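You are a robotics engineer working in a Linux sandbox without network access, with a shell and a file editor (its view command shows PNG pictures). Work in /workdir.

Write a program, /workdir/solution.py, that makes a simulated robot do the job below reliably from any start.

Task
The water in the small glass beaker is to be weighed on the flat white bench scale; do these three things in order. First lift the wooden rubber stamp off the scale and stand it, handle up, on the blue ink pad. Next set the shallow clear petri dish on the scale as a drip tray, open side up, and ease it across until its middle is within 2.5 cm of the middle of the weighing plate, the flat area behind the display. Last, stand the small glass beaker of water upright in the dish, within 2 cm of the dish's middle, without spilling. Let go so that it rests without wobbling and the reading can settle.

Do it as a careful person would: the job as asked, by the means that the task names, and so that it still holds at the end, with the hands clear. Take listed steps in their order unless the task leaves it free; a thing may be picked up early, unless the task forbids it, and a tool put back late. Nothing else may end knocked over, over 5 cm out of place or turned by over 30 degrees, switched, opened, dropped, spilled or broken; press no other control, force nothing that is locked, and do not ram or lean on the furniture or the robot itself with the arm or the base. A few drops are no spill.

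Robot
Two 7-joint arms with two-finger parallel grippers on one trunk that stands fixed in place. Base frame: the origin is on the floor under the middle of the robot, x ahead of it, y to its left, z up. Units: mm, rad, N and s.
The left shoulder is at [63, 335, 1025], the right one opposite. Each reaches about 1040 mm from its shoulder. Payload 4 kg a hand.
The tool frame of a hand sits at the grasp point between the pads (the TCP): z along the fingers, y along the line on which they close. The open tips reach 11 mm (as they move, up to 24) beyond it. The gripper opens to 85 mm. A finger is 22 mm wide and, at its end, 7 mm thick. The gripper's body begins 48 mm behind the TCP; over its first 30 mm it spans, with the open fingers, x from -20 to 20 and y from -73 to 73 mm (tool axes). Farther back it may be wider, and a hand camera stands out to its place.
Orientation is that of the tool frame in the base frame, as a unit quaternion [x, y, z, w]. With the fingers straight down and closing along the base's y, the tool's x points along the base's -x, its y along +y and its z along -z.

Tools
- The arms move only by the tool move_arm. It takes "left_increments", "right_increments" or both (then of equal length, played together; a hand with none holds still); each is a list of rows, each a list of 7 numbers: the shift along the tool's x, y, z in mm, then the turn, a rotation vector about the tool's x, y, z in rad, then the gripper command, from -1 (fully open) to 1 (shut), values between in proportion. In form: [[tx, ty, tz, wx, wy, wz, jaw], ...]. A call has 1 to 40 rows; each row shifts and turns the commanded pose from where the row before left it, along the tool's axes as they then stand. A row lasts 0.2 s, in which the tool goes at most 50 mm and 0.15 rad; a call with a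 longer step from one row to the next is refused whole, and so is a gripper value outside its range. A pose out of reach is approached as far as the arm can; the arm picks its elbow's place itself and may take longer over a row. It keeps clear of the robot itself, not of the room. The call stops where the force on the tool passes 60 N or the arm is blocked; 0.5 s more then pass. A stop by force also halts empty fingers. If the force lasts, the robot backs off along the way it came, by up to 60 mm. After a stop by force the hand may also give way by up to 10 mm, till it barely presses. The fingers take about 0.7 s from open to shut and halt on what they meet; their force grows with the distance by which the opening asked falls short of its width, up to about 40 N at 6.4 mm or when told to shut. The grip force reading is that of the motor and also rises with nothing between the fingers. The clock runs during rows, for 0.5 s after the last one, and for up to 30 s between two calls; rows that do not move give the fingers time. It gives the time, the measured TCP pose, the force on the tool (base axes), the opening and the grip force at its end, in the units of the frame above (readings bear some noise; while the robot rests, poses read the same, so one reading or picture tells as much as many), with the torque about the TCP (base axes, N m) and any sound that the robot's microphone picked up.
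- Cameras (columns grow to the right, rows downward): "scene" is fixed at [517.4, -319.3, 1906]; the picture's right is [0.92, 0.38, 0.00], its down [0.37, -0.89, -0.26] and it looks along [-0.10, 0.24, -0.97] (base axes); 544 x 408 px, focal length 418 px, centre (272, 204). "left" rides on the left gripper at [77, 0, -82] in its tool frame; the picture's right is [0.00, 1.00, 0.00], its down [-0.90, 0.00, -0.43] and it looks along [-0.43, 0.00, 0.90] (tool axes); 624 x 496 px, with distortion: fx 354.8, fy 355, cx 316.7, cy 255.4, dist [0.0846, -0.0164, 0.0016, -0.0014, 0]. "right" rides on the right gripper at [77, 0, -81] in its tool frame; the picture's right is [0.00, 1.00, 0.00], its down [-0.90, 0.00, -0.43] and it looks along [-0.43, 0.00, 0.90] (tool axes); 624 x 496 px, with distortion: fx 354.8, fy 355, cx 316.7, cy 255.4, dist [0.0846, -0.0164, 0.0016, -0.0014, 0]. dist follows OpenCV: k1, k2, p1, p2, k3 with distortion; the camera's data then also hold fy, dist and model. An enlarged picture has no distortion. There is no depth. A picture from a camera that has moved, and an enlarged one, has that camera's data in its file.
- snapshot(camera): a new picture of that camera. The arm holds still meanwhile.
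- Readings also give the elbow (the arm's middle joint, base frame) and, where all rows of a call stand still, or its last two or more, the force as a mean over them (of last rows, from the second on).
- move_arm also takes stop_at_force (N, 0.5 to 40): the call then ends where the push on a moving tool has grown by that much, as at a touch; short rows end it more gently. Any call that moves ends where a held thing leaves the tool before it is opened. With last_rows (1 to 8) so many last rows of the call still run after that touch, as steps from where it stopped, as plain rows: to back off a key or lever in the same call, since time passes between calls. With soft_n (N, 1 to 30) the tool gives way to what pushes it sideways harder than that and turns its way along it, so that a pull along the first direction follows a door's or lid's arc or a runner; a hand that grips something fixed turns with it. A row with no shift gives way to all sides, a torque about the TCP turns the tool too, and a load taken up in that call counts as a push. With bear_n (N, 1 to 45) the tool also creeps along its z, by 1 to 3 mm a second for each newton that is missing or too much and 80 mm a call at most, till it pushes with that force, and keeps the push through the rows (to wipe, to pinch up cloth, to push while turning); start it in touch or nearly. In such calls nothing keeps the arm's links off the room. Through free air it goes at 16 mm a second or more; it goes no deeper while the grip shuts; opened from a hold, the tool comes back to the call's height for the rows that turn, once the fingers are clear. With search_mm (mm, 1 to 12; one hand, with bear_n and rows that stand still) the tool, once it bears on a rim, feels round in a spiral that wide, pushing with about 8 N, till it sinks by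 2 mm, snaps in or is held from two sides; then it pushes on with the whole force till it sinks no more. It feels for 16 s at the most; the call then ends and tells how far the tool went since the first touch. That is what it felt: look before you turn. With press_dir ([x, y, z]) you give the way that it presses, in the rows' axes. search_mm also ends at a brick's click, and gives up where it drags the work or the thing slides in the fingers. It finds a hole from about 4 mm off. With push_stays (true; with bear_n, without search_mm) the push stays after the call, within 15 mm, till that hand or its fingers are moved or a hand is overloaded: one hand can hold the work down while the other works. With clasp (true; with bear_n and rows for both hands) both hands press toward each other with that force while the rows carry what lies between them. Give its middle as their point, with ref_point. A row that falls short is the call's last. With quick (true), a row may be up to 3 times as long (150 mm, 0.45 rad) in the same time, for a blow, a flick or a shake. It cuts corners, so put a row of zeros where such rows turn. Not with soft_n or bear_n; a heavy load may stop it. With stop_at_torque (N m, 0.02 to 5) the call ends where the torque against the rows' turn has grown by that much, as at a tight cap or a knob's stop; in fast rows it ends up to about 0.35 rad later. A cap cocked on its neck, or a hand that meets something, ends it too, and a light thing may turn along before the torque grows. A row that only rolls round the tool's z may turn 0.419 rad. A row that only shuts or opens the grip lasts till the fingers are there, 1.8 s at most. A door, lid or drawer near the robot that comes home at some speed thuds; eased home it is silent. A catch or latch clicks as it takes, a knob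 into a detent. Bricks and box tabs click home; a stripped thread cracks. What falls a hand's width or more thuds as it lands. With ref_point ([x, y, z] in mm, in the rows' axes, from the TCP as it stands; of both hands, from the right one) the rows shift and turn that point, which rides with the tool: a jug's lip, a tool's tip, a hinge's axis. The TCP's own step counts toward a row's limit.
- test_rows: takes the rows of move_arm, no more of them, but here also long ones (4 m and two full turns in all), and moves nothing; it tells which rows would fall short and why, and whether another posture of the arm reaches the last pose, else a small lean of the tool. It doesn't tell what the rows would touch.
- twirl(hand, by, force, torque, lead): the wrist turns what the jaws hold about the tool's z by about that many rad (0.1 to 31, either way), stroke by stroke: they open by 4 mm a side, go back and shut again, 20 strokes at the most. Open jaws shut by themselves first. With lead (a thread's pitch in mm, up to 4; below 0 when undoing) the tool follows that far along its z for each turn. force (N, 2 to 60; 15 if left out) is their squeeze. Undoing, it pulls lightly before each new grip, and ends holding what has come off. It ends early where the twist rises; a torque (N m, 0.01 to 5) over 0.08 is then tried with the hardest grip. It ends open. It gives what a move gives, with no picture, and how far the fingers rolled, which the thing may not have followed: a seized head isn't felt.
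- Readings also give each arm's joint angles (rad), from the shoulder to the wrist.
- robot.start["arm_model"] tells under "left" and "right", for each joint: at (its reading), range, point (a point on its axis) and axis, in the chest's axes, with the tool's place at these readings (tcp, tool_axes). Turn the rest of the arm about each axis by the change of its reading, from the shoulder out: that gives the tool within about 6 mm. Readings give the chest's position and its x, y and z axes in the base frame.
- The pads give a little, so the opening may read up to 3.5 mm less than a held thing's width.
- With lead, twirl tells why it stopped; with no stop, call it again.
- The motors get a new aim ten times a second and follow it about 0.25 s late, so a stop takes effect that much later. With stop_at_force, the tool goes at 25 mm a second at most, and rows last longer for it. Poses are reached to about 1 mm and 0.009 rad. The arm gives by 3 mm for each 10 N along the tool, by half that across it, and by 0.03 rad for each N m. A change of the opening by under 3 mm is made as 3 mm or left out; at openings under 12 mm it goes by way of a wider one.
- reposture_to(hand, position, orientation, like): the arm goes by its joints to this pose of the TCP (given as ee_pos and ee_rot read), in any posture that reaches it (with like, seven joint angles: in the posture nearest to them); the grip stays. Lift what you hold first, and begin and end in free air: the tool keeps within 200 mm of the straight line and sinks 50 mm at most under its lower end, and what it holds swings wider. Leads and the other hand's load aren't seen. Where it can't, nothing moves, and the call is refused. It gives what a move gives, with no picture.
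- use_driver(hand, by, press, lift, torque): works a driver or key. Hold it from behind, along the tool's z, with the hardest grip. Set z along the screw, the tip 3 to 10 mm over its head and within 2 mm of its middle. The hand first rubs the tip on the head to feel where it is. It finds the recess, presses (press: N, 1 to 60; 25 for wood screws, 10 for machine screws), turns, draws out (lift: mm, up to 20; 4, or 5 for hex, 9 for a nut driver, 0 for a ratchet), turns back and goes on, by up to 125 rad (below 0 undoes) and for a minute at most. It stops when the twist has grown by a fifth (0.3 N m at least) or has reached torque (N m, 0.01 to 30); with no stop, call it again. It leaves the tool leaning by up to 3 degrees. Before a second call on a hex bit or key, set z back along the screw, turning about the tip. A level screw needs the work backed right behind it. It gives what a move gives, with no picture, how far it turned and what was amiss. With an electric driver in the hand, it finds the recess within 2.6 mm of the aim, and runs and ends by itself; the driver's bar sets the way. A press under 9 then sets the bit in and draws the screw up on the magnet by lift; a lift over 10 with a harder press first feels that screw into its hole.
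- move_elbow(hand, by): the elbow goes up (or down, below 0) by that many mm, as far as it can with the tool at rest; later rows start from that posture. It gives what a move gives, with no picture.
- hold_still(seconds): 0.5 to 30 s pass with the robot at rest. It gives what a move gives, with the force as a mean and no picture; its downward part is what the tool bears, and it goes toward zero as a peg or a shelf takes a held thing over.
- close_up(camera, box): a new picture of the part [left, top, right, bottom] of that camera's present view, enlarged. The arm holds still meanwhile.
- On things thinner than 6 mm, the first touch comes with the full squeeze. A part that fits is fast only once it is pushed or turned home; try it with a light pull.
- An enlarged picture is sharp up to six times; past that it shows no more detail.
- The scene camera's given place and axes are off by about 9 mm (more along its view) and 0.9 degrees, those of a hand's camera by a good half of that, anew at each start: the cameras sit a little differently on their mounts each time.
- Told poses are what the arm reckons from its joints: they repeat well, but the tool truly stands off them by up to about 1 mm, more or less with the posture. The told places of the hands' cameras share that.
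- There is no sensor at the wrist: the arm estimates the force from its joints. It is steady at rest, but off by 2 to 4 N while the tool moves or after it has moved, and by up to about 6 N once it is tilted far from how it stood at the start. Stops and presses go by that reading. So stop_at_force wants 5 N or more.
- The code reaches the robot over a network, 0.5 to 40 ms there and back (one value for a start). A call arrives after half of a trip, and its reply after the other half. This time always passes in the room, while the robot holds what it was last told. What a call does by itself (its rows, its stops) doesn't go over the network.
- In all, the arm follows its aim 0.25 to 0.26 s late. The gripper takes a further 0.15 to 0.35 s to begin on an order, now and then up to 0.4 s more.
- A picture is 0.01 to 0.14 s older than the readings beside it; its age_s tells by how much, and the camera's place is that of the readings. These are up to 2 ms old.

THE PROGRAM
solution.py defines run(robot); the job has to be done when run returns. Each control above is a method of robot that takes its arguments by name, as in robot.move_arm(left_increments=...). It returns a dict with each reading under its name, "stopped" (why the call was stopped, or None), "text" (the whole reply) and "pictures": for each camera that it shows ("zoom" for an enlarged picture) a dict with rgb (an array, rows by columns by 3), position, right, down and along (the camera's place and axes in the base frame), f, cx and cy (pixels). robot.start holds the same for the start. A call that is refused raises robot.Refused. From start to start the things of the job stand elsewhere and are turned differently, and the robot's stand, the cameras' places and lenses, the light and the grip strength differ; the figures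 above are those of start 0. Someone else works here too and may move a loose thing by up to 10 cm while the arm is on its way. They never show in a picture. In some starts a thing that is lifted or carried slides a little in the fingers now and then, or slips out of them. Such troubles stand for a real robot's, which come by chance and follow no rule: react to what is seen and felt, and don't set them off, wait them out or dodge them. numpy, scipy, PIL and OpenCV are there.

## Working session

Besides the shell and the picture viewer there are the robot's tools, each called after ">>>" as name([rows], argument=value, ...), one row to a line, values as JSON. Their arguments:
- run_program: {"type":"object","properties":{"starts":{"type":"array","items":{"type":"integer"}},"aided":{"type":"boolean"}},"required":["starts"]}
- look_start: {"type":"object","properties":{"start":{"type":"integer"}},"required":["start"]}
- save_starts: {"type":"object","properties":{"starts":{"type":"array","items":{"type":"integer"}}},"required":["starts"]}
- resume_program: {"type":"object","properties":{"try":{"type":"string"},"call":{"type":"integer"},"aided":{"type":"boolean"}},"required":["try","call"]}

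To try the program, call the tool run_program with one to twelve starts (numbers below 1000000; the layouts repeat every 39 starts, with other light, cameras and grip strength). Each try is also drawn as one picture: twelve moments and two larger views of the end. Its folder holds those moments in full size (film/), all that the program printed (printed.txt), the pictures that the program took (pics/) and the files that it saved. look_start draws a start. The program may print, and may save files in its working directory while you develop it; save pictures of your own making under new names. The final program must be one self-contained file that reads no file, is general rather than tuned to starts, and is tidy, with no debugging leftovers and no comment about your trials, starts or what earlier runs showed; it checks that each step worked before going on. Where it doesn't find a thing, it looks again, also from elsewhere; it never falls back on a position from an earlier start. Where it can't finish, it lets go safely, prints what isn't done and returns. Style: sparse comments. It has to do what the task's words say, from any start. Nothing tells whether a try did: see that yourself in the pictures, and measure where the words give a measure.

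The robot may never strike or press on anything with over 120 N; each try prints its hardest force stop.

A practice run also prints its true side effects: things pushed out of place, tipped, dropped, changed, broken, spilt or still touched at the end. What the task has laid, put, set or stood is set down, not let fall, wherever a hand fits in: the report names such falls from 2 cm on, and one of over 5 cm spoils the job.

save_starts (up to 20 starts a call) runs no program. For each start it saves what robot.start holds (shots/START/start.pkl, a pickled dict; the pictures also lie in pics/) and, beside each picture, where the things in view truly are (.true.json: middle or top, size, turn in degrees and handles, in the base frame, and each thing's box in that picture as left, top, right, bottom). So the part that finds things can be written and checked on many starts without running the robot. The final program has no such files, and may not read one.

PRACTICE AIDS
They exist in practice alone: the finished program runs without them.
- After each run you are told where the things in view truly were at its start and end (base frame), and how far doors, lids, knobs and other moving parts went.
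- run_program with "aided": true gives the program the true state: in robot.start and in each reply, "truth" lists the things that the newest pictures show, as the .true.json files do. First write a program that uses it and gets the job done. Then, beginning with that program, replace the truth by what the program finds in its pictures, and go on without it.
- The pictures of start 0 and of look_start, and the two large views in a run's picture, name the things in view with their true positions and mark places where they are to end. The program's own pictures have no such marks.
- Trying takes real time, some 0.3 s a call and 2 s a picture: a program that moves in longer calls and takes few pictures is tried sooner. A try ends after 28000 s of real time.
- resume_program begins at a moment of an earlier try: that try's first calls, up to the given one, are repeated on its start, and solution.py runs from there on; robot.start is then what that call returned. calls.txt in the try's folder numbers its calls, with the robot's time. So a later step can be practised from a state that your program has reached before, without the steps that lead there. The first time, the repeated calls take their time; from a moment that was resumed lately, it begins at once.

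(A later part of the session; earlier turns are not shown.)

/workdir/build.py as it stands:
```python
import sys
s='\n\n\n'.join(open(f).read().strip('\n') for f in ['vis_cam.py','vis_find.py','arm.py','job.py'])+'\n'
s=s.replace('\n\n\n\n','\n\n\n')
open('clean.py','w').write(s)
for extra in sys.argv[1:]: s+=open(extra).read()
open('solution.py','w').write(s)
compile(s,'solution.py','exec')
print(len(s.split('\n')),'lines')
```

>>> run_program(starts=[304,305,306,307,308,309,310,311,312,313,314,315], aided=true)

```text
start 304: the program ran to its end; ended at 172 s after 84 calls; force stops 0; side effects: none; picture: runs/032_start304/film.png
truly, at the start (base frame, mm): rubber stamp middle [645.0, -24.0, 966.0], turned 66.0 degrees; ink pad middle [596.0, -389.0, 916.0], turned -116.0 degrees; petri dish middle [554.0, 177.0, 917.0], turned -57.0 degrees; bench scale pan top [638.0, -50.0, 928.0], turned -90.0 degrees; small beaker middle [692.0, 119.0, 947.0], turned 129.0 degrees; bench scale tare button middle [534.0, -105.0, 929.0], slid to -0.0 (shut 0.0, open 2.0); bench scale middle [620.0, -50.0, 919.0], turned -90.0 degrees
truly, at the end (base frame, mm): rubber stamp middle [596.0, -388.0, 960.0], turned 63.0 degrees; ink pad middle [596.0, -389.0, 916.0], turned -116.0 degrees; petri dish middle [634.0, -47.0, 935.0], turned -79.0 degrees; bench scale pan top [638.0, -50.0, 928.0], turned -90.0 degrees; small beaker middle [633.0, -47.0, 969.0], turned 117.0 degrees; sieve lid middle [680.0, 394.0, 972.0], turned -90.0 degrees; bench scale tare button middle [534.0, -105.0, 929.0], slid to -0.0 (shut 0.0, open 2.0); test sieve middle [680.0, 394.0, 944.0], turned -122.0 degrees; sieve pan middle [680.0, 394.0, 920.0], turned -90.0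 degrees; bench scale middle [620.0, -50.0, 919.0], turned -90.0 degrees; long wing bolt middle [806.0, -314.0, 965.0], turned 78.0 degrees
truly, parts that move: bench scale tare button slides from 0 (shut) to 2 (open) mm: -0 at the start, -0 to -0 on the way, -0 at the end
Done: the stamp stands on the ink pad, and the beaker in the dish on the scale.

start 305: the program ran to its end; ended at 181 s after 94 calls; force stops 0; side effects: none; picture: runs/032_start305/film.png
truly, at the start (base frame, mm): rubber stamp middle [691.0, 68.0, 966.0], turned 157.0 degrees; ink pad middle [588.0, -310.0, 916.0], turned 129.0 degrees; petri dish middle [554.0, 223.0, 917.0], turned 114.0 degrees; bench scale pan top [638.0, 50.0, 928.0], turned -90.0 degrees; small beaker middle [676.0, 183.0, 947.0], turned -169.0 degrees; bench scale tare button middle [534.0, -5.0, 929.0], slid to -0.0 (shut 0.0, open 2.0); bench scale middle [620.0, 50.0, 919.0], turned -90.0 degrees; sieve lid middle [680.0, 494.0, 972.0], turned -90.0 degrees
truly, at the end (base frame, mm): rubber stamp middle [590.0, -309.0, 960.0], turned 132.0 degrees; ink pad middle [588.0, -310.0, 916.0], turned 129.0 degrees; petri dish middle [639.0, 47.0, 935.0], turned 86.0 degrees; bench scale pan top [638.0, 50.0, 928.0], turned -90.0 degrees; small beaker middle [639.0, 48.0, 969.0], turned -132.0 degrees; sieve lid middle [680.0, 494.0, 972.0], turned -90.0 degrees; test sieve middle [680.0, 494.0, 944.0], turned -122.0 degrees; sieve pan middle [680.0, 494.0, 920.0], turned -90.0 degrees; bench scale tare button middle [534.0, -5.0, 929.0], slid to -0.0 (shut 0.0, open 2.0); bench scale middle [620.0, 50.0, 919.0], turned -90.0 degrees; long wing bolt middle [806.0, -270.0, 965.0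], turned 152.0 degrees
truly, parts that move: bench scale tare button slides from 0 (shut) to 2 (open) mm: -0 at the start, -0 to -0 on the way, -0 at the end
Done: the stamp stands on the ink pad, and the beaker in the dish on the scale.

start 306: the program ran to its end; ended at 157 s after 84 calls; force stops 0; side effects: none; picture: runs/032_start306/film.png
truly, at the start (base frame, mm): rubber stamp middle [575.0, 45.0, 966.0], turned 132.0 degrees; ink pad middle [633.0, -213.0, 916.0], turned 85.0 degrees; petri dish middle [577.0, 223.0, 917.0], turned 79.0 degrees; bench scale pan top [638.0, 0.0, 928.0], turned -90.0 degrees; small beaker middle [705.0, 148.0, 947.0], turned -104.0 degrees; bench scale tare button middle [534.0, -55.0, 929.0], slid to -0.0 (shut 0.0, open 2.0); bench scale middle [620.0, 0.0, 919.0], turned -90.0 degrees; sieve lid middle [680.0, 444.0, 972.0], turned -90.0 degrees; test sieve middle [680.0, 444.0, 944.0], turned -122.0 degrees; sieve pan middle [680.0, 444.0, 920.0], turned -90.0 degrees
truly, at the end (base frame, mm): rubber stamp middle [633.0, -216.0, 960.0], turned 85.0 degrees; ink pad middle [633.0, -213.0, 916.0], turned 85.0 degrees; petri dish middle [644.0, 3.0, 935.0], turned 68.0 degrees; bench scale pan top [638.0, 0.0, 928.0], turned -90.0 degrees; small beaker middle [645.0, 3.0, 969.0], turned -114.0 degrees; sieve lid middle [680.0, 444.0, 972.0], turned -90.0 degrees; test sieve middle [680.0, 444.0, 944.0], turned -122.0 degrees; sieve pan middle [680.0, 444.0, 920.0], turned -90.0 degrees; bench scale tare button middle [534.0, -55.0, 929.0], slid to -0.0 (shut 0.0, open 2.0)
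truly, parts that move: bench scale tare button slides from 0 (shut) to 2 (open) mm: -0 at the start, -0 to -0 on the way, -0 at the end
Done: the stamp stands on the ink pad, and the beaker in the dish on the scale.

start 307: the program ran to its end; ended at 207 s after 113 calls; force stops 0; side effects: none; picture: runs/032_start307/film.png
truly, at the start (base frame, mm): rubber stamp middle [576.0, -29.0, 966.0], turned -25.0 degrees; ink pad middle [607.0, -272.0, 916.0], turned -46.0 degrees; petri dish middle [588.0, 205.0, 917.0], turned -21.0 degrees; bench scale pan top [638.0, 0.0, 928.0], turned -90.0 degrees; small beaker middle [712.0, 148.0, 947.0], turned -127.0 degrees; bench scale tare button middle [534.0, -55.0, 929.0], slid to -0.0 (shut 0.0, open 2.0); bench scale middle [620.0, 0.0, 919.0], turned -90.0 degrees; sieve lid middle [680.0, 444.0, 972.0], turned -90.0 degrees; long wing bolt middle [805.0, -198.0, 965.0], turned 4.0 degrees; long wing bolt middle [805.0, -137.0, 965.0], turned -70.0 degrees; long wing bolt middle [806.0, -264.0, 965.0], turned 78.0 degrees; test sieve middle [680.0, 444.0, 944.0], turned -122.0 degrees; sieve pan middle [680.0, 444.0, 920.0], turned -90.0 degrees; long wing bolt middle [806.0, -320.0, 965.0], turned 152.0 degrees
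truly, at the end (base frame, mm): rubber stamp middle [608.0, -273.0, 960.0], turned -46.0 degrees; ink pad middle [607.0, -272.0, 916.0], turned -46.0 degrees; petri dish middle [638.0, 0.0, 935.0], turned -43.0 degrees; bench scale pan top [638.0, 0.0, 928.0], turned -90.0 degrees; small beaker middle [639.0, 0.0, 969.0], turned -138.0 degrees; sieve lid middle [680.0, 444.0, 972.0], turned -90.0 degrees; test sieve middle [680.0, 444.0, 944.0], turned -122.0 degrees; sieve pan middle [680.0, 444.0, 920.0], turned -90.0 degrees; bench scale tare button middle [534.0, -55.0, 929.0], slid to -0.0 (shut 0.0, open 2.0); long wing bolt middle [806.0, -320.0, 965.0], turned 152.0 degrees; long wing bolt middle [806.0, -264.0, 965.0], turned 78.0 degrees
truly, parts that move: bench scale tare button slides from 0 (shut) to 2 (open) mm: -0 at the start, -0 to -0 on the way, -0 at the end
127s trouble: the thing slipped out of the fingers @ move_dish/carry/follow
Done: the stamp stands on the ink pad, and the beaker in the dish on the scale.

start 308: the program ran to its end; ended at 177 s after 84 calls; force stops 0; side effects: none; picture: runs/032_start308/film.png
truly, at the start (base frame, mm): rubber stamp middle [640.0, 19.0, 966.0], turned -171.0 degrees; ink pad middle [548.0, -415.0, 916.0], turned -101.0 degrees; petri dish middle [505.0, 222.0, 917.0], turned 18.0 degrees; bench scale pan top [588.0, 0.0, 928.0], turned -90.0 degrees; small beaker middle [627.0, 238.0, 947.0], turned -58.0 degrees; bench scale tare button middle [484.0, -55.0, 929.0], slid to -0.0 (shut 0.0, open 2.0); bench scale middle [570.0, 0.0, 919.0], turned -90.0 degrees
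truly, at the end (base frame, mm): rubber stamp middle [549.0, -412.0, 960.0], turned 79.0 degrees; ink pad middle [548.0, -415.0, 916.0], turned -101.0 degrees; petri dish middle [588.0, 1.0, 935.0], turned -1.0 degrees; bench scale pan top [588.0, 0.0, 928.0], turned -90.0 degrees; small beaker middle [590.0, 0.0, 969.0], turned -76.0 degrees; sieve lid middle [630.0, 444.0, 972.0], turned -90.0 degrees; test sieve middle [630.0, 444.0, 944.0], turned -122.0 degrees; sieve pan middle [630.0, 444.0, 920.0], turned -90.0 degrees; bench scale tare button middle [484.0, -55.0, 929.0], slid to -0.0 (shut 0.0, open 2.0); long wing bolt middle [756.0, -320.0, 965.0], turned 152.0 degrees; long wing bolt middle [756.0, -264.0, 965.0], turned 78.0 degrees; long wing bolt middle [755.0, -198.0, 965.0], turned 4.0 degrees; soil core middle [762.0, -452.0, 939.0], turned -105.0 degrees; bench scale middle [570.0, 0.0, 919.0], turned -90.0 degrees; long wing bolt middle [755.0, -137.0, 965.0], turned -70.0 degrees; long wing bolt middle [814.0, -322.0, 965.0], turned -171.0 degrees
truly, parts that move: bench scale tare button slides from 0 (shut) to 2 (open) mm: -0 at the start, -0 to -0 on the way, -0 at the end
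Done: the stamp stands on the ink pad, and the beaker in the dish on the scale.

start 309: the program ran to its end; ended at 172 s after 84 calls; force stops 0; side effects: none; picture: runs/032_start309/film.png
truly, at the start (base frame, mm): rubber stamp middle [607.0, 35.0, 966.0], turned -147.0 degrees; ink pad middle [647.0, -191.0, 916.0], turned 115.0 degrees; petri dish middle [581.0, 162.0, 917.0], turned 115.0 degrees; bench scale pan top [638.0, 0.0, 928.0], turned -90.0 degrees; small beaker middle [685.0, 248.0, 947.0], turned -101.0 degrees; bench scale tare button middle [534.0, -55.0, 929.0], slid to -0.0 (shut 0.0, open 2.0); bench scale middle [620.0, 0.0, 919.0], turned -90.0 degrees; sieve lid middle [680.0, 444.0, 972.0], turned -90.0 degrees; test sieve middle [680.0, 444.0, 944.0], turned -122.0 degrees; sieve pan middle [680.0, 444.0, 920.0], turned -90.0 degrees
truly, at the end (base frame, mm): rubber stamp middle [644.0, -195.0, 960.0], turned 115.0 degrees; ink pad middle [647.0, -191.0, 916.0], turned 115.0 degrees; petri dish middle [641.0, 2.0, 935.0], turned 105.0 degrees; bench scale pan top [638.0, 0.0, 928.0], turned -90.0 degrees; small beaker middle [642.0, 2.0, 969.0], turned -142.0 degrees; sieve lid middle [680.0, 444.0, 972.0], turned -90.0 degrees; test sieve middle [680.0, 444.0, 944.0], turned -122.0 degrees; sieve pan middle [680.0, 444.0, 920.0], turned -90.0 degrees; bench scale tare button middle [534.0, -55.0, 929.0], slid to -0.0 (shut 0.0, open 2.0); long wing bolt middle [806.0, -320.0, 965.0], turned 152.0 degrees; long wing bolt middle [806.0, -264.0, 965.0], turned 78.0 degrees
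truly, parts that move: bench scale tare button slides from 0 (shut) to 2 (open) mm: -0 at the start, -0 to -0 on the way, -0 at the end
Done: the stamp stands on the ink pad, and the beaker in the dish on the scale.

start 310: the program ran to its end; ended at 170 s after 84 calls; force stops 0; side effects: none; picture: runs/032_start310/film.png
truly, at the start (base frame, mm): rubber stamp middle [568.0, 8.0, 966.0], turned -51.0 degrees; ink pad middle [511.0, -368.0, 916.0], turned -101.0 degrees; petri dish middle [520.0, 190.0, 917.0], turned -90.0 degrees; bench scale pan top [588.0, 0.0, 928.0], turned -90.0 degrees; small beaker middle [638.0, 236.0, 947.0], turned -55.0 degrees; bench scale tare button middle [484.0, -55.0, 929.0], slid to -0.0 (shut 0.0, open 2.0); bench scale middle [570.0, 0.0, 919.0], turned -90.0 degrees
truly, at the end (base frame, mm): rubber stamp middle [511.0, -364.0, 960.0], turned -98.0 degrees; ink pad middle [511.0, -368.0, 916.0], turned -101.0 degrees; petri dish middle [586.0, 2.0, 935.0], turned -107.0 degrees; bench scale pan top [588.0, 0.0, 928.0], turned -90.0 degrees; small beaker middle [585.0, 2.0, 969.0], turned -74.0 degrees; sieve lid middle [630.0, 444.0, 972.0], turned -90.0 degrees; test sieve middle [630.0, 444.0, 944.0], turned -122.0 degrees; sieve pan middle [630.0, 444.0, 920.0], turned -90.0 degrees; bench scale tare button middle [484.0, -55.0, 929.0], slid to -0.0 (shut 0.0, open 2.0); long wing bolt middle [756.0, -320.0, 965.0], turned 152.0 degrees; long wing bolt middle [756.0, -264.0, 965.0], turned 78.0 degrees; long wing bolt middle [755.0, -198.0, 965.0], turned 4.0 degrees; soil core middle [762.0, -452.0, 939.0], turned -105.0 degrees; bench scale middle [570.0, 0.0, 919.0], turned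 -90.0 degrees; long wing bolt middle [755.0, -137.0, 965.0], turned -70.0 degrees; long wing bolt middle [814.0, -322.0, 965.0], turned -171.0 degrees
truly, parts that move: bench scale tare button slides from 0 (shut) to 2 (open) mm: -0 at the start, -0 to -0 on the way, -0 at the end
Done: the stamp stands on the ink pad, and the beaker in the dish on the scale.

start 311: the program ran to its end; ended at 196 s after 103 calls; force stops 0; side effects: none; picture: runs/032_start311/film.png
truly, at the start (base frame, mm): rubber stamp middle [601.0, -27.0, 966.0], turned 138.0 degrees; ink pad middle [641.0, -374.0, 916.0], turned 42.0 degrees; petri dish middle [559.0, 97.0, 917.0], turned 173.0 degrees; bench scale pan top [638.0, -50.0, 928.0], turned -90.0 degrees; small beaker middle [602.0, 199.0, 947.0], turned -105.0 degrees; bench scale tare button middle [534.0, -105.0, 929.0], slid to -0.0 (shut 0.0, open 2.0); bench scale middle [620.0, -50.0, 919.0], turned -90.0 degrees; long wing bolt middle [805.0, -187.0, 965.0], turned -70.0 degrees; long wing bolt middle [805.0, -248.0, 965.0], turned 4.0 degrees; long wing bolt middle [806.0, -314.0, 965.0], turned 78.0 degrees
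truly, at the end (base frame, mm): rubber stamp middle [642.0, -374.0, 960.0], turned 43.0 degrees; ink pad middle [641.0, -374.0, 916.0], turned 42.0 degrees; petri dish middle [637.0, -50.0, 935.0], turned -165.0 degrees; bench scale pan top [638.0, -50.0, 928.0], turned -90.0 degrees; small beaker middle [637.0, -51.0, 969.0], turned -121.0 degrees; sieve lid middle [680.0, 394.0, 972.0], turned -90.0 degrees; bench scale tare button middle [534.0, -105.0, 929.0], slid to -0.0 (shut 0.0, open 2.0); test sieve middle [680.0, 394.0, 944.0], turned -122.0 degrees; sieve pan middle [680.0, 394.0, 920.0], turned -90.0 degrees; bench scale middle [620.0, -50.0, 919.0], turned -90.0 degrees; long wing bolt middle [806.0, -314.0, 965.0], turned 78.0 degrees; long wing bolt middle [806.0, -370.0, 965.0], turned 152.0 degrees
truly, parts that move: bench scale tare button slides from 0 (shut) to 2 (open) mm: -0 at the start, -0 to -0 on the way, -0 at the end
117s trouble: the thing slipped out of the fingers @ move_dish/carry/follow
Done: the stamp stands on the ink pad, and the beaker in the dish on the scale.

start 312: the program ran to its end; ended at 288 s after 121 calls; force stops 0; side effects: none; picture: runs/032_start312/film.png
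truly, at the start (base frame, mm): rubber stamp middle [561.0, -24.0, 966.0], turned 137.0 degrees; ink pad middle [527.0, -350.0, 916.0], turned -52.0 degrees; petri dish middle [513.0, 166.0, 917.0], turned 57.0 degrees; bench scale pan top [588.0, 0.0, 928.0], turned -90.0 degrees; small beaker middle [636.0, 189.0, 947.0], turned 8.0 degrees; bench scale tare button middle [484.0, -55.0, 929.0], slid to -0.0 (shut 0.0, open 2.0); bench scale middle [570.0, 0.0, 919.0], turned -90.0 degrees; long wing bolt middle [755.0, -137.0, 965.0], turned -70.0 degrees; long wing bolt middle [755.0, -198.0, 965.0], turned 4.0 degrees
truly, at the end (base frame, mm): rubber stamp middle [533.0, -346.0, 960.0], turned 141.0 degrees; ink pad middle [527.0, -350.0, 916.0], turned -52.0 degrees; petri dish middle [584.0, 2.0, 935.0], turned 43.0 degrees; bench scale pan top [588.0, 0.0, 928.0], turned -90.0 degrees; small beaker middle [584.0, 3.0, 969.0], turned -6.0 degrees; sieve lid middle [630.0, 444.0, 972.0], turned -90.0 degrees; test sieve middle [630.0, 444.0, 944.0], turned -122.0 degrees; sieve pan middle [630.0, 444.0, 920.0], turned -90.0 degrees; bench scale tare button middle [484.0, -55.0, 929.0], slid to -0.0 (shut 0.0, open 2.0); long wing bolt middle [756.0, -320.0, 965.0], turned 152.0 degrees; long wing bolt middle [756.0, -264.0, 965.0], turned 78.0 degrees; long wing bolt middle [755.0, -198.0, 965.0], turned 4.0 degrees; bench scale middle [570.0, 0.0, 919.0], turned -90.0 degrees; long wing bolt middle [755.0, -137.0, 965.0], turned -70.0 degrees
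truly, parts that move: bench scale tare button slides from 0 (shut) to 2 (open) mm: -0 at the start, -0 to -0 on the way, -0 at the end
85s trouble: the thing slipped out of the fingers @ move_stamp/carry/follow
139s trouble: the right hand did not get there: out of reach @ move_stamp/carry/follow
Done: the stamp stands on the ink pad, and the beaker in the dish on the scale.

start 313: the program ran to its end; ended at 182 s after 94 calls; force stops 0; side effects: none; picture: runs/032_start313/film.png
truly, at the start (base frame, mm): rubber stamp middle [647.0, 19.0, 966.0], turned 149.0 degrees; ink pad middle [575.0, -196.0, 916.0], turned 29.0 degrees; petri dish middle [570.0, 190.0, 917.0], turned -90.0 degrees; bench scale pan top [638.0, 0.0, 928.0], turned -90.0 degrees; small beaker middle [687.0, 172.0, 947.0], turned -71.0 degrees; bench scale tare button middle [534.0, -55.0, 929.0], slid to -0.0 (shut 0.0, open 2.0); bench scale middle [620.0, 0.0, 919.0], turned -90.0 degrees
truly, at the end (base frame, mm): rubber stamp middle [572.0, -197.0, 960.0], turned -152.0 degrees; ink pad middle [575.0, -196.0, 916.0], turned 29.0 degrees; petri dish middle [637.0, 5.0, 935.0], turned -105.0 degrees; bench scale pan top [638.0, 0.0, 928.0], turned -90.0 degrees; small beaker middle [639.0, 6.0, 969.0], turned -83.0 degrees; sieve lid middle [680.0, 444.0, 972.0], turned -90.0 degrees; test sieve middle [680.0, 444.0, 944.0], turned -122.0 degrees; sieve pan middle [680.0, 444.0, 920.0], turned -90.0 degrees; bench scale tare button middle [534.0, -55.0, 929.0], slid to -0.0 (shut 0.0, open 2.0)
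truly, parts that move: bench scale tare button slides from 0 (shut) to 2 (open) mm: -0 at the start, -0 to -0 on the way, -0 at the end
Done: the stamp stands on the ink pad, and the beaker in the dish on the scale.

start 314: the program ran to its end; ended at 168 s after 84 calls; force stops 0; side effects: none; picture: runs/032_start314/film.png
truly, at the start (base frame, mm): rubber stamp middle [641.0, -96.0, 966.0], turned -69.0 degrees; ink pad middle [565.0, -336.0, 916.0], turned 143.0 degrees; petri dish middle [567.0, 122.0, 917.0], turned -67.0 degrees; bench scale pan top [638.0, -50.0, 928.0], turned -90.0 degrees; small beaker middle [682.0, 123.0, 947.0], turned 158.0 degrees; bench scale tare button middle [534.0, -105.0, 929.0], slid to -0.0 (shut 0.0, open 2.0); bench scale middle [620.0, -50.0, 919.0], turned -90.0 degrees; sieve lid middle [680.0, 394.0, 972.0], turned -90.0 degrees; test sieve middle [680.0, 394.0, 944.0], turned -122.0 degrees; sieve pan middle [680.0, 394.0, 920.0], turned -90.0 degrees; long wing bolt middle [805.0, -187.0, 965.0], turned -70.0 degrees; long wing bolt middle [805.0, -248.0, 965.0], turned 4.0 degrees; long wing bolt middle [806.0, -314.0, 965.0], turned 78.0 degrees
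truly, at the end (base frame, mm): rubber stamp middle [566.0, -337.0, 960.0], turned -37.0 degrees; ink pad middle [565.0, -336.0, 916.0], turned 143.0 degrees; petri dish middle [636.0, -47.0, 935.0], turned -79.0 degrees; bench scale pan top [638.0, -50.0, 928.0], turned -90.0 degrees; small beaker middle [637.0, -47.0, 969.0], turned 147.0 degrees; sieve lid middle [680.0, 394.0, 972.0], turned -90.0 degrees; bench scale tare button middle [534.0, -105.0, 929.0], slid to -0.0 (shut 0.0, open 2.0); test sieve middle [680.0, 394.0, 944.0], turned -122.0 degrees; sieve pan middle [680.0, 394.0, 920.0], turned -90.0 degrees; bench scale middle [620.0, -50.0, 919.0], turned -90.0 degrees; long wing bolt middle [806.0, -314.0, 965.0], turned 78.0 degrees; long wing bolt middle [806.0, -370.0, 965.0], turned 152.0 degrees
truly, parts that move: bench scale tare button slides from 0 (shut) to 2 (open) mm: -0 at the start, -0 to -0 on the way, -0 at the end
Done: the stamp stands on the ink pad, and the beaker in the dish on the scale.

start 315: the program ran to its end; ended at 173 s after 84 calls; force stops 0; side effects: none; picture: runs/032_start315/film.png
truly, at the start (base frame, mm): rubber stamp middle [573.0, 51.0, 966.0], turned 174.0 degrees; ink pad middle [558.0, -352.0, 916.0], turned 152.0 degrees; petri dish middle [551.0, 273.0, 917.0], turned -62.0 degrees; bench scale pan top [638.0, 50.0, 928.0], turned -90.0 degrees; small beaker middle [708.0, 185.0, 947.0], turned -83.0 degrees; bench scale tare button middle [534.0, -5.0, 929.0], slid to -0.0 (shut 0.0, open 2.0); bench scale middle [620.0, 50.0, 919.0], turned -90.0 degrees
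truly, at the end (base frame, mm): rubber stamp middle [559.0, -350.0, 960.0], turned 152.0 degrees; ink pad middle [558.0, -352.0, 916.0], turned 152.0 degrees; petri dish middle [642.0, 50.0, 935.0], turned -76.0 degrees; bench scale pan top [638.0, 50.0, 928.0], turned -90.0 degrees; small beaker middle [642.0, 50.0, 969.0], turned -46.0 degrees; sieve lid middle [680.0, 494.0, 972.0], turned -90.0 degrees; test sieve middle [680.0, 494.0, 944.0], turned -122.0 degrees; sieve pan middle [680.0, 494.0, 920.0], turned -90.0 degrees; bench scale tare button middle [534.0, -5.0, 929.0], slid to -0.0 (shut 0.0, open 2.0); bench scale middle [620.0, 50.0, 919.0], turned -90.0 degrees; long wing bolt middle [806.0, -270.0, 965.0], turned 152.0 degrees
truly, parts that move: bench scale tare button slides from 0 (shut) to 2 (open) mm: -0 at the start, -0 to -0 on the way, -0 at the end
Done: the stamp stands on the ink pad, and the beaker in the dish on the scale.
```

```bash
cd /workdir && ls runs | tail -3 && python res.py 032 && awk -v a=78 -v b=215 '$1+0>=a && $1+0<=b' runs/032_start312/log.txt | grep -v "  pic " | sed 's/move_stamp\///' | cut -c1-185
```

```text
032_start313
032_start314
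032_start315
032_start304 t=172.5 stamp 1/0 dish 5 beaker 1/0 plans 3 NO [] BIG ['lean2@45.8:0.66:32'] unreach 0 oor 0
032_start305 t=180.8 stamp 2/0 dish 3 beaker 1/0 plans 4 NO [] BIG [] unreach 0 oor 0
032_start306 t=156.7 stamp 3/0 dish 7 beaker 1/0 plans 3 NO [] BIG [] unreach 0 oor 0
032_start307 t=206.8 stamp 1/0 dish 0 beaker 1/0 plans 5 NO ['dish@133.1:0.25'] BIG [] unreach 0 oor 0
032_start308 t=177.2 stamp 3/0 dish 1 beaker 2/0 plans 3 NO ['ink@48.2:0.22', 'ink@48.2:0.13', 'lean3@48.2:0.62', 'end1@48.2:0.33', 'dish@48.2:0.30', 'dish@48.2:0.31', 'beaker@48.2:0.45', 'beaker@48.2:0.22'] BIG [] unreach 0 oor 0
032_start309 t=171.8 stamp 5/0 dish 4 beaker 1/0 plans 3 NO [] BIG ['lean1@45.3:0.70:26'] unreach 0 oor 0
032_start310 t=170.3 stamp 4/0 dish 3 beaker 1/0 plans 3 NO [] BIG ['lean3@46.0:0.68:31'] unreach 0 oor 0
032_start311 t=196.4 stamp 1/0 dish 1 beaker 1/0 plans 4 NO ['dish@122.3:0.26'] BIG ['lean3@45.0:0.63:30'] unreach 0 oor 0
032_start312 t=287.5 stamp 7/0 dish 4 beaker 1/0 plans 5 NO ['end0@90.7:0.44', 'end0@156.7:0.40'] BIG [] unreach 0 oor 2
032_start313 t=181.8 stamp 3/0 dish 5 beaker 2/0 plans 4 NO [] BIG ['lean1@47.6:0.68:32'] unreach 0 oor 0
032_start314 t=167.6 stamp 1/0 dish 4 beaker 1/0 plans 3 NO [] BIG [] unreach 0 oor 0
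032_start315 t=172.5 stamp 2/0 dish 4 beaker 0/0 plans 3 NO ['ink@48.4:0.16', 'ink@48.4:0.16', 'end1@48.4:0.43', 'end0@48.4:0.37', 'dish@48.4:0.39', 'dish@48.4:0.30', 'beaker@48.4:0.36', 'beaker@48.4:0.22'] BIG [] unreach 0 oor 0
78.5 #29 r grasp/go/follow [562.1, -24.0, 990.7] F [-0.8, 1.1, -0.8] gap 85.2 N 0.0 [-2.1 -0.5 -2.2  1.6 -0.8  0.8  0.7]  
80.2 #30 r grasp/take/grip [561.3, -23.7, 990.5] F [-0.7, 1.1, -0.6] gap 28.4 N 37.5 [-2.1 -0.5 -2.2  1.6 -0.8  0.8  0.7]  
81.5 #31 r carry/go/follow [561.5, -23.6, 1006.0] F [-1.3, 0.7, -1.8] gap 28.4 N 0.0 [-2.  -0.5 -2.2  1.6 -0.8  0.8  0.6]  
85.3 #32 r carry/follow [539.0, -253.6, 999.1] F [0.0, 0.6, -0.3] gap 0.0 N 30.5 [-2.4 -0.3 -2.2  1.9 -0.8  0.8  1.1] stopped in row 17 (right hand): the held thing left the tool; the c
85.3 #32 !! trouble: the thing slipped out of the fingers @ carry/follow
86.7 #33 r let_go/back_out/go/follow [519.8, -263.3, 1039.9] F [-0.1, -0.7, 0.1] gap 0.0 N 30.4 [-2.3 -0.2 -2.1  1.9 -0.6  0.9  1. ]  
88.6 #34 r stamp_is_set/look_at/locate/look_down/grip [519.8, -263.4, 1039.9] F [-0.1, -0.3, 0.1] gap 85.2 N 0.0 [-2.3 -0.2 -2.1  1.9 -0.6  0.9  1. ]  
90.7 #35 r stamp_is_set/look_at/locate/look_down/go/follow [470.2, -349.0, 1100.2] F [0.1, -0.4, -0.8] gap 85.2 N 0.0 [-1.5 -0.2 -1.1  1.9 -0.5  1.   0.5]  
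90.7 #36       > stamp [602.0, -188.0, 925.0] 133.0 89
90.7 #36     match ink pad [ 528.8 -350.3] yaw 128 foot 910 score 0.98 err [ 1.8 -0.3] ok
90.7 #36     match end0 [ 560.8 -254.4] yaw 44 foot 910 score 0.44 err [-41.2 -66.4] NO
97.2 #37 r stamp_is_set/look_at/locate/look_down/go/follow [479.4, -253.4, 1099.5] F [-1.7, -0.8, -0.4] gap 85.2 N 0.0 [-1.5 -0.3 -1.3  1.8 -0.5  1.   0.4]  
97.2 #38     match fallen [ 603.3 -188.6] yaw 224 foot 910 score 0.84 err [ 1.3 -0.6] ok
97.2 #39     plan stamp [ 582.3 -208.6  941. ] [43.5  0. ] goal [ 637.4 -169.6] turn [ -0.   -0.  152.6] 0
111.6 #40 r close_in/grip [479.3, -253.9, 1099.4] F [-1.7, -0.7, -0.5] gap 78.4 N 0.1 [-1.5 -0.3 -1.3  1.8 -0.5  1.   0.4]  
114.1 #41 r close_in/go/follow [583.0, -208.2, 1049.4] F [-0.7, -0.3, 0.4] gap 78.4 N 0.1 [-2.5 -0.7 -2.1  1.1 -0.6  1.6  1. ]  
114.1 #42     match fallen [ 603.3 -186.9] yaw 223 foot 910 score 0.88 err [1.3 1.1] ok
119.2 #43 r close_in/go/follow [582.4, -206.5, 985.4] F [-0.6, 0.1, -0.1] gap 78.4 N 0.1 [-2.5 -0.8 -2.1  1.2 -0.6  1.5  1. ]  
119.2 #44     match fallen [ 604.2 -187.5] yaw 223 foot 910 score 0.85 err [2.2 0.5] ok
124.1 #45 r close_in/go/follow [583.7, -207.2, 985.7] F [-0.6, -0.2, -0.2] gap 78.4 N 0.1 [-2.5 -0.8 -2.1  1.2 -0.6  1.5  1. ]  
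124.1 #46     match fallen [ 604.2 -187.9] yaw 222 foot 910 score 0.85 err [2.2 0.1] ok
130.3 #47 r grasp/go/follow [583.5, -207.5, 940.8] F [-1.3, -1.1, 1.0] gap 78.4 N 0.1 [-2.5 -0.8 -2.1  1.3 -0.7  1.4  1. ]  
132.1 #48 r grasp/take/grip [583.5, -207.5, 941.3] F [-1.4, -1.2, 0.7] gap 62.1 N 37.4 [-2.5 -0.8 -2.1  1.3 -0.7  1.4  1. ]  
133.4 #49 r carry/go/follow [583.0, -207.4, 955.9] F [0.1, -0.4, -0.4] gap 62.1 N 37.2 [-2.5 -0.8 -2.1  1.3 -0.6  1.4  1. ]  
139.1 #50 r carry/follow [664.3, -163.7, 955.9] F [0.2, -0.2, -0.2] gap 62.1 N 37.7 [-2.9 -0.8 -3.1  0.8 -0.   1.5  3.1]  OUT OF REACH
139.1 #50 !! trouble: the right hand did not get there: out of reach @ carry/follow
142.6 #51 r let_go/set_down/lower/go/follow [664.8, -163.1, 941.2] F [-0.4, -0.9, 1.2] gap 62.1 N 37.3 [-2.9 -0.9 -3.1  0.9 -0.1  1.4  3.1] stopped in row 14 (right hand): the force on 
143.9 #52 r let_go/grip [664.8, -163.1, 941.2] F [0.0, -0.5, 0.8] gap 85.2 N 0.1 [-2.9 -0.9 -3.1  0.9 -0.1  1.4  3.1]  
146.0 #53 r let_go/back_out/go/follow [663.9, -162.8, 1039.3] F [0.0, 0.8, -0.3] gap 85.2 N 0.0 [-2.9 -0.8 -3.   0.6 -0.1  1.7  3.1]  
147.2 #54 r stamp_is_set/look_at/locate/look_down/unwind/go/follow [663.3, -162.6, 1099.1] F [0.4, -0.1, -1.1] gap 85.2 N 0.1 [-2.9 -1.  -3.   0.1 -0.1  2.1  3. ]  OUT OF REACH
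147.2 #54 trouble: the right hand did not get there: out of reach @ t/look_at/locate/look_down/unwind/follow
155.4 #55 REPOSTURE [400.9, -339.7, 1145.5] [-1.183, -0.297, -0.773, 1.749, -0.351, 1.285, 0.449] None
156.7 #56 r stamp_is_set/look_at/locate/look_down/go/follow [468.9, -350.4, 1100.1] F [-0.4, -0.1, 0.5] gap 85.2 N 0.0 [-1.2 -0.2 -0.9  1.9 -0.3  0.9  0.4]  
156.7 #57       > stamp [639.0, -166.0, 925.0] -83.0 89
156.7 #57     match ink pad [ 529.5 -351.2] yaw 128 foot 910 score 0.98 err [ 2.5 -1.2] ok
156.7 #57     match end0 [ 439.4 -286.7] yaw 164 foot 910 score 0.40 err [-199.6 -120.7] NO
163.4 #58 r stamp_is_set/look_at/locate/look_down/go/follow [547.8, -171.0, 1100.7] F [0.2, 1.0, -0.3] gap 85.2 N 0.2 [-1.9 -0.3 -1.9  1.6 -0.4  0.9  0.1]  
163.4 #59     match fallen [ 640.9 -166.4] yaw 7 foot 910 score 0.91 err [ 1.9 -0.4] ok
163.4 #60     plan stamp [ 654.3 -164.8  933. ] [  6.8 -48. ] goal [ 529.5 -351.2] turn [  96.8   51.9 -102.3] 0
175.1 #61 r close_in/grip [547.5, -171.5, 1100.8] F [0.2, 0.6, 0.1] gap 78.4 N 0.0 [-1.9 -0.3 -1.9  1.6 -0.4  0.9  0.1]  
176.6 #62 r close_in/go/follow [524.7, -179.8, 1051.2] F [-1.7, 0.3, -0.9] gap 78.4 N 0.1 [-1.5 -0.2 -1.7  2.1 -0.5  0.1  0.2]  
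176.6 #63     match fallen [ 638.9 -165.7] yaw 5 foot 910 score 0.87 err [-0.1  0.3] ok
182.9 #64 r close_in/go/follow [619.4, -167.1, 963.7] F [-1.2, -1.2, -0.3] gap 78.4 N 0.1 [-2.6 -0.4 -2.9  2.1 -0.4 -0.2  0.2]  
182.9 #65     match fallen [ 638.4 -166.7] yaw 7 foot 910 score 0.89 err [-0.6 -0.7] ok
187.1 #66 r close_in/go/follow [618.4, -168.5, 963.9] F [-1.3, -0.8, -1.0] gap 78.4 N 0.1 [-2.6 -0.4 -2.9  2.1 -0.4 -0.2  0.2]  
187.1 #67     match fallen [ 638.3 -166.8] yaw 7 foot 910 score 0.89 err [-0.7 -0.8] ok
193.2 #68 r grasp/go/follow [652.0, -164.1, 933.6] F [-1.8, -0.4, 0.1] gap 78.4 N 0.1 [-2.7 -0.5 -2.9  2.  -0.1 -0.2 -0.1]  
195.2 #69 r grasp/take/grip [651.8, -164.2, 934.0] F [-1.8, -0.4, 0.2] gap 62.1 N 37.3 [-2.7 -0.5 -2.9  2.  -0.1 -0.2 -0.1]  
196.5 #70 r carry/go/follow [651.5, -164.5, 949.1] F [-1.5, -0.1, -1.5] gap 62.1 N 37.5 [-2.7 -0.5 -2.9  2.  -0.1 -0.1 -0.1]  
202.8 #71 r carry/follow [524.2, -356.2, 961.8] F [-1.1, -0.2, -1.2] gap 62.1 N 37.2 [-2.9 -0.6 -2.   2.  -1.3  1.5 -0.8]  
206.3 #72 r put_down/set_down/lower/go/follow [524.5, -356.3, 945.9] F [-1.3, -0.4, 0.2] gap 62.1 N 37.8 [-3.  -0.7 -2.   2.  -1.3  1.5 -0.8] stopped in row 15 (right hand): the force o
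208.0 #73 r put_down/let_go/grip [524.5, -356.3, 945.9] F [-1.2, -0.2, -0.5] gap 84.8 N 0.1 [-3.  -0.7 -2.   2.  -1.3  1.5 -0.8]  
210.5 #74 r put_down/let_go/back_out/go/follow [468.8, -422.3, 1040.2] F [-1.5, -0.4, -0.3] gap 84.8 N 0.1 [-3.1 -0.5 -1.9  1.8 -1.1  1.7 -0.8]  
```

View /workdir/runs/032_start312/film.png

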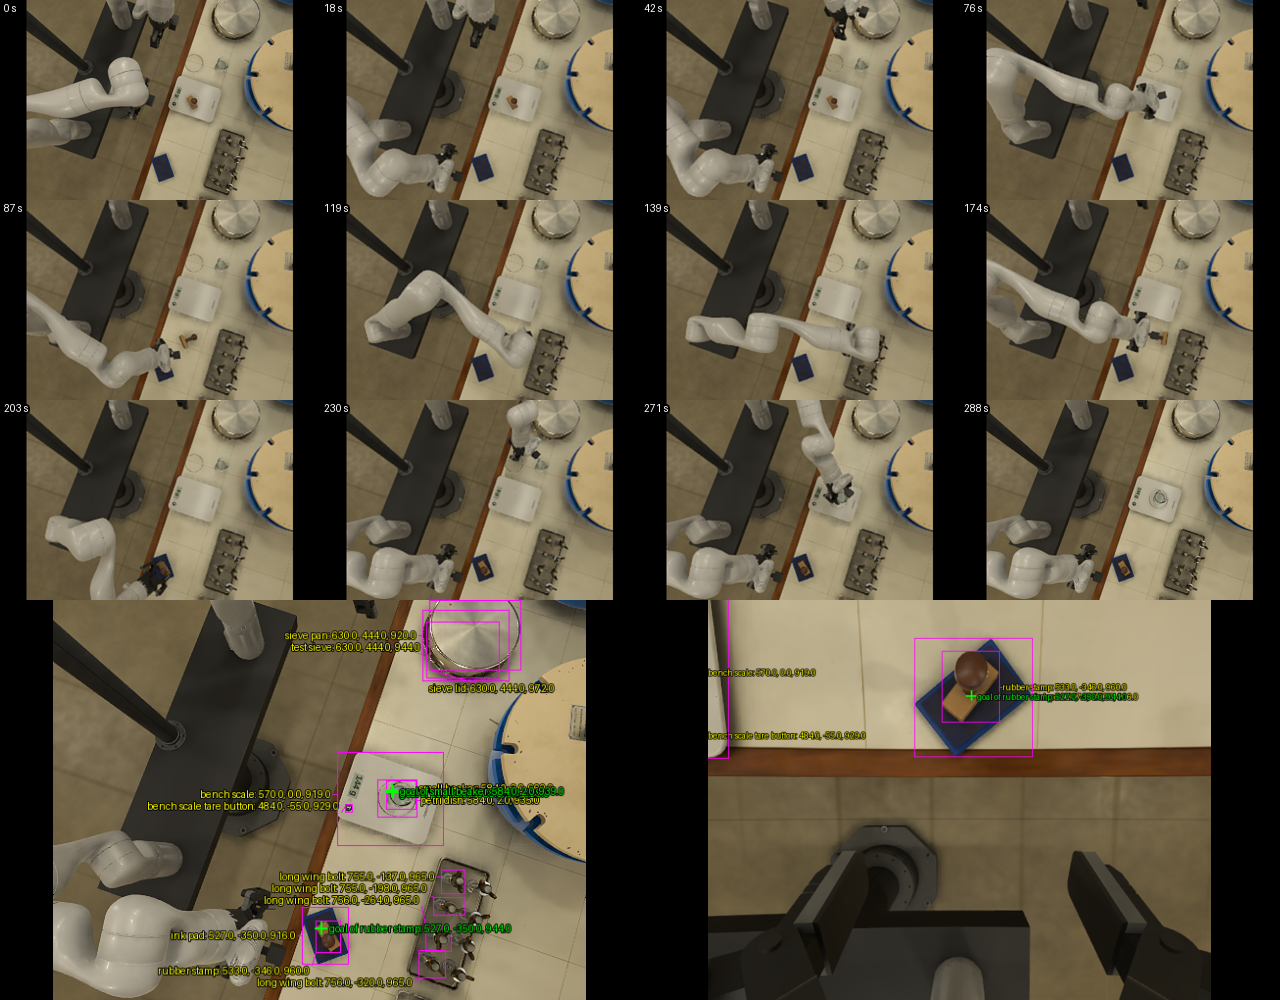

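```bash
cd /workdir && python build.py && cmp solution.py clean.py && grep -n -i "truth\|open(\|pickle\|debug\|start [0-9]\|trial" solution.py; grep -n "print(" solution.py; md5sum solution.py; cp solution.py bak/final_a.py
```

```text
954 lines
947:        print("Done: the stamp stands on the ink pad, and the beaker in the dish on the scale.")
949:        print(f"Not done ({why}): " + "; ".join(text for text, _, _ in todo) + ".")
9cdbc4ce411ef363aaa785e526ab185e  solution.py
```

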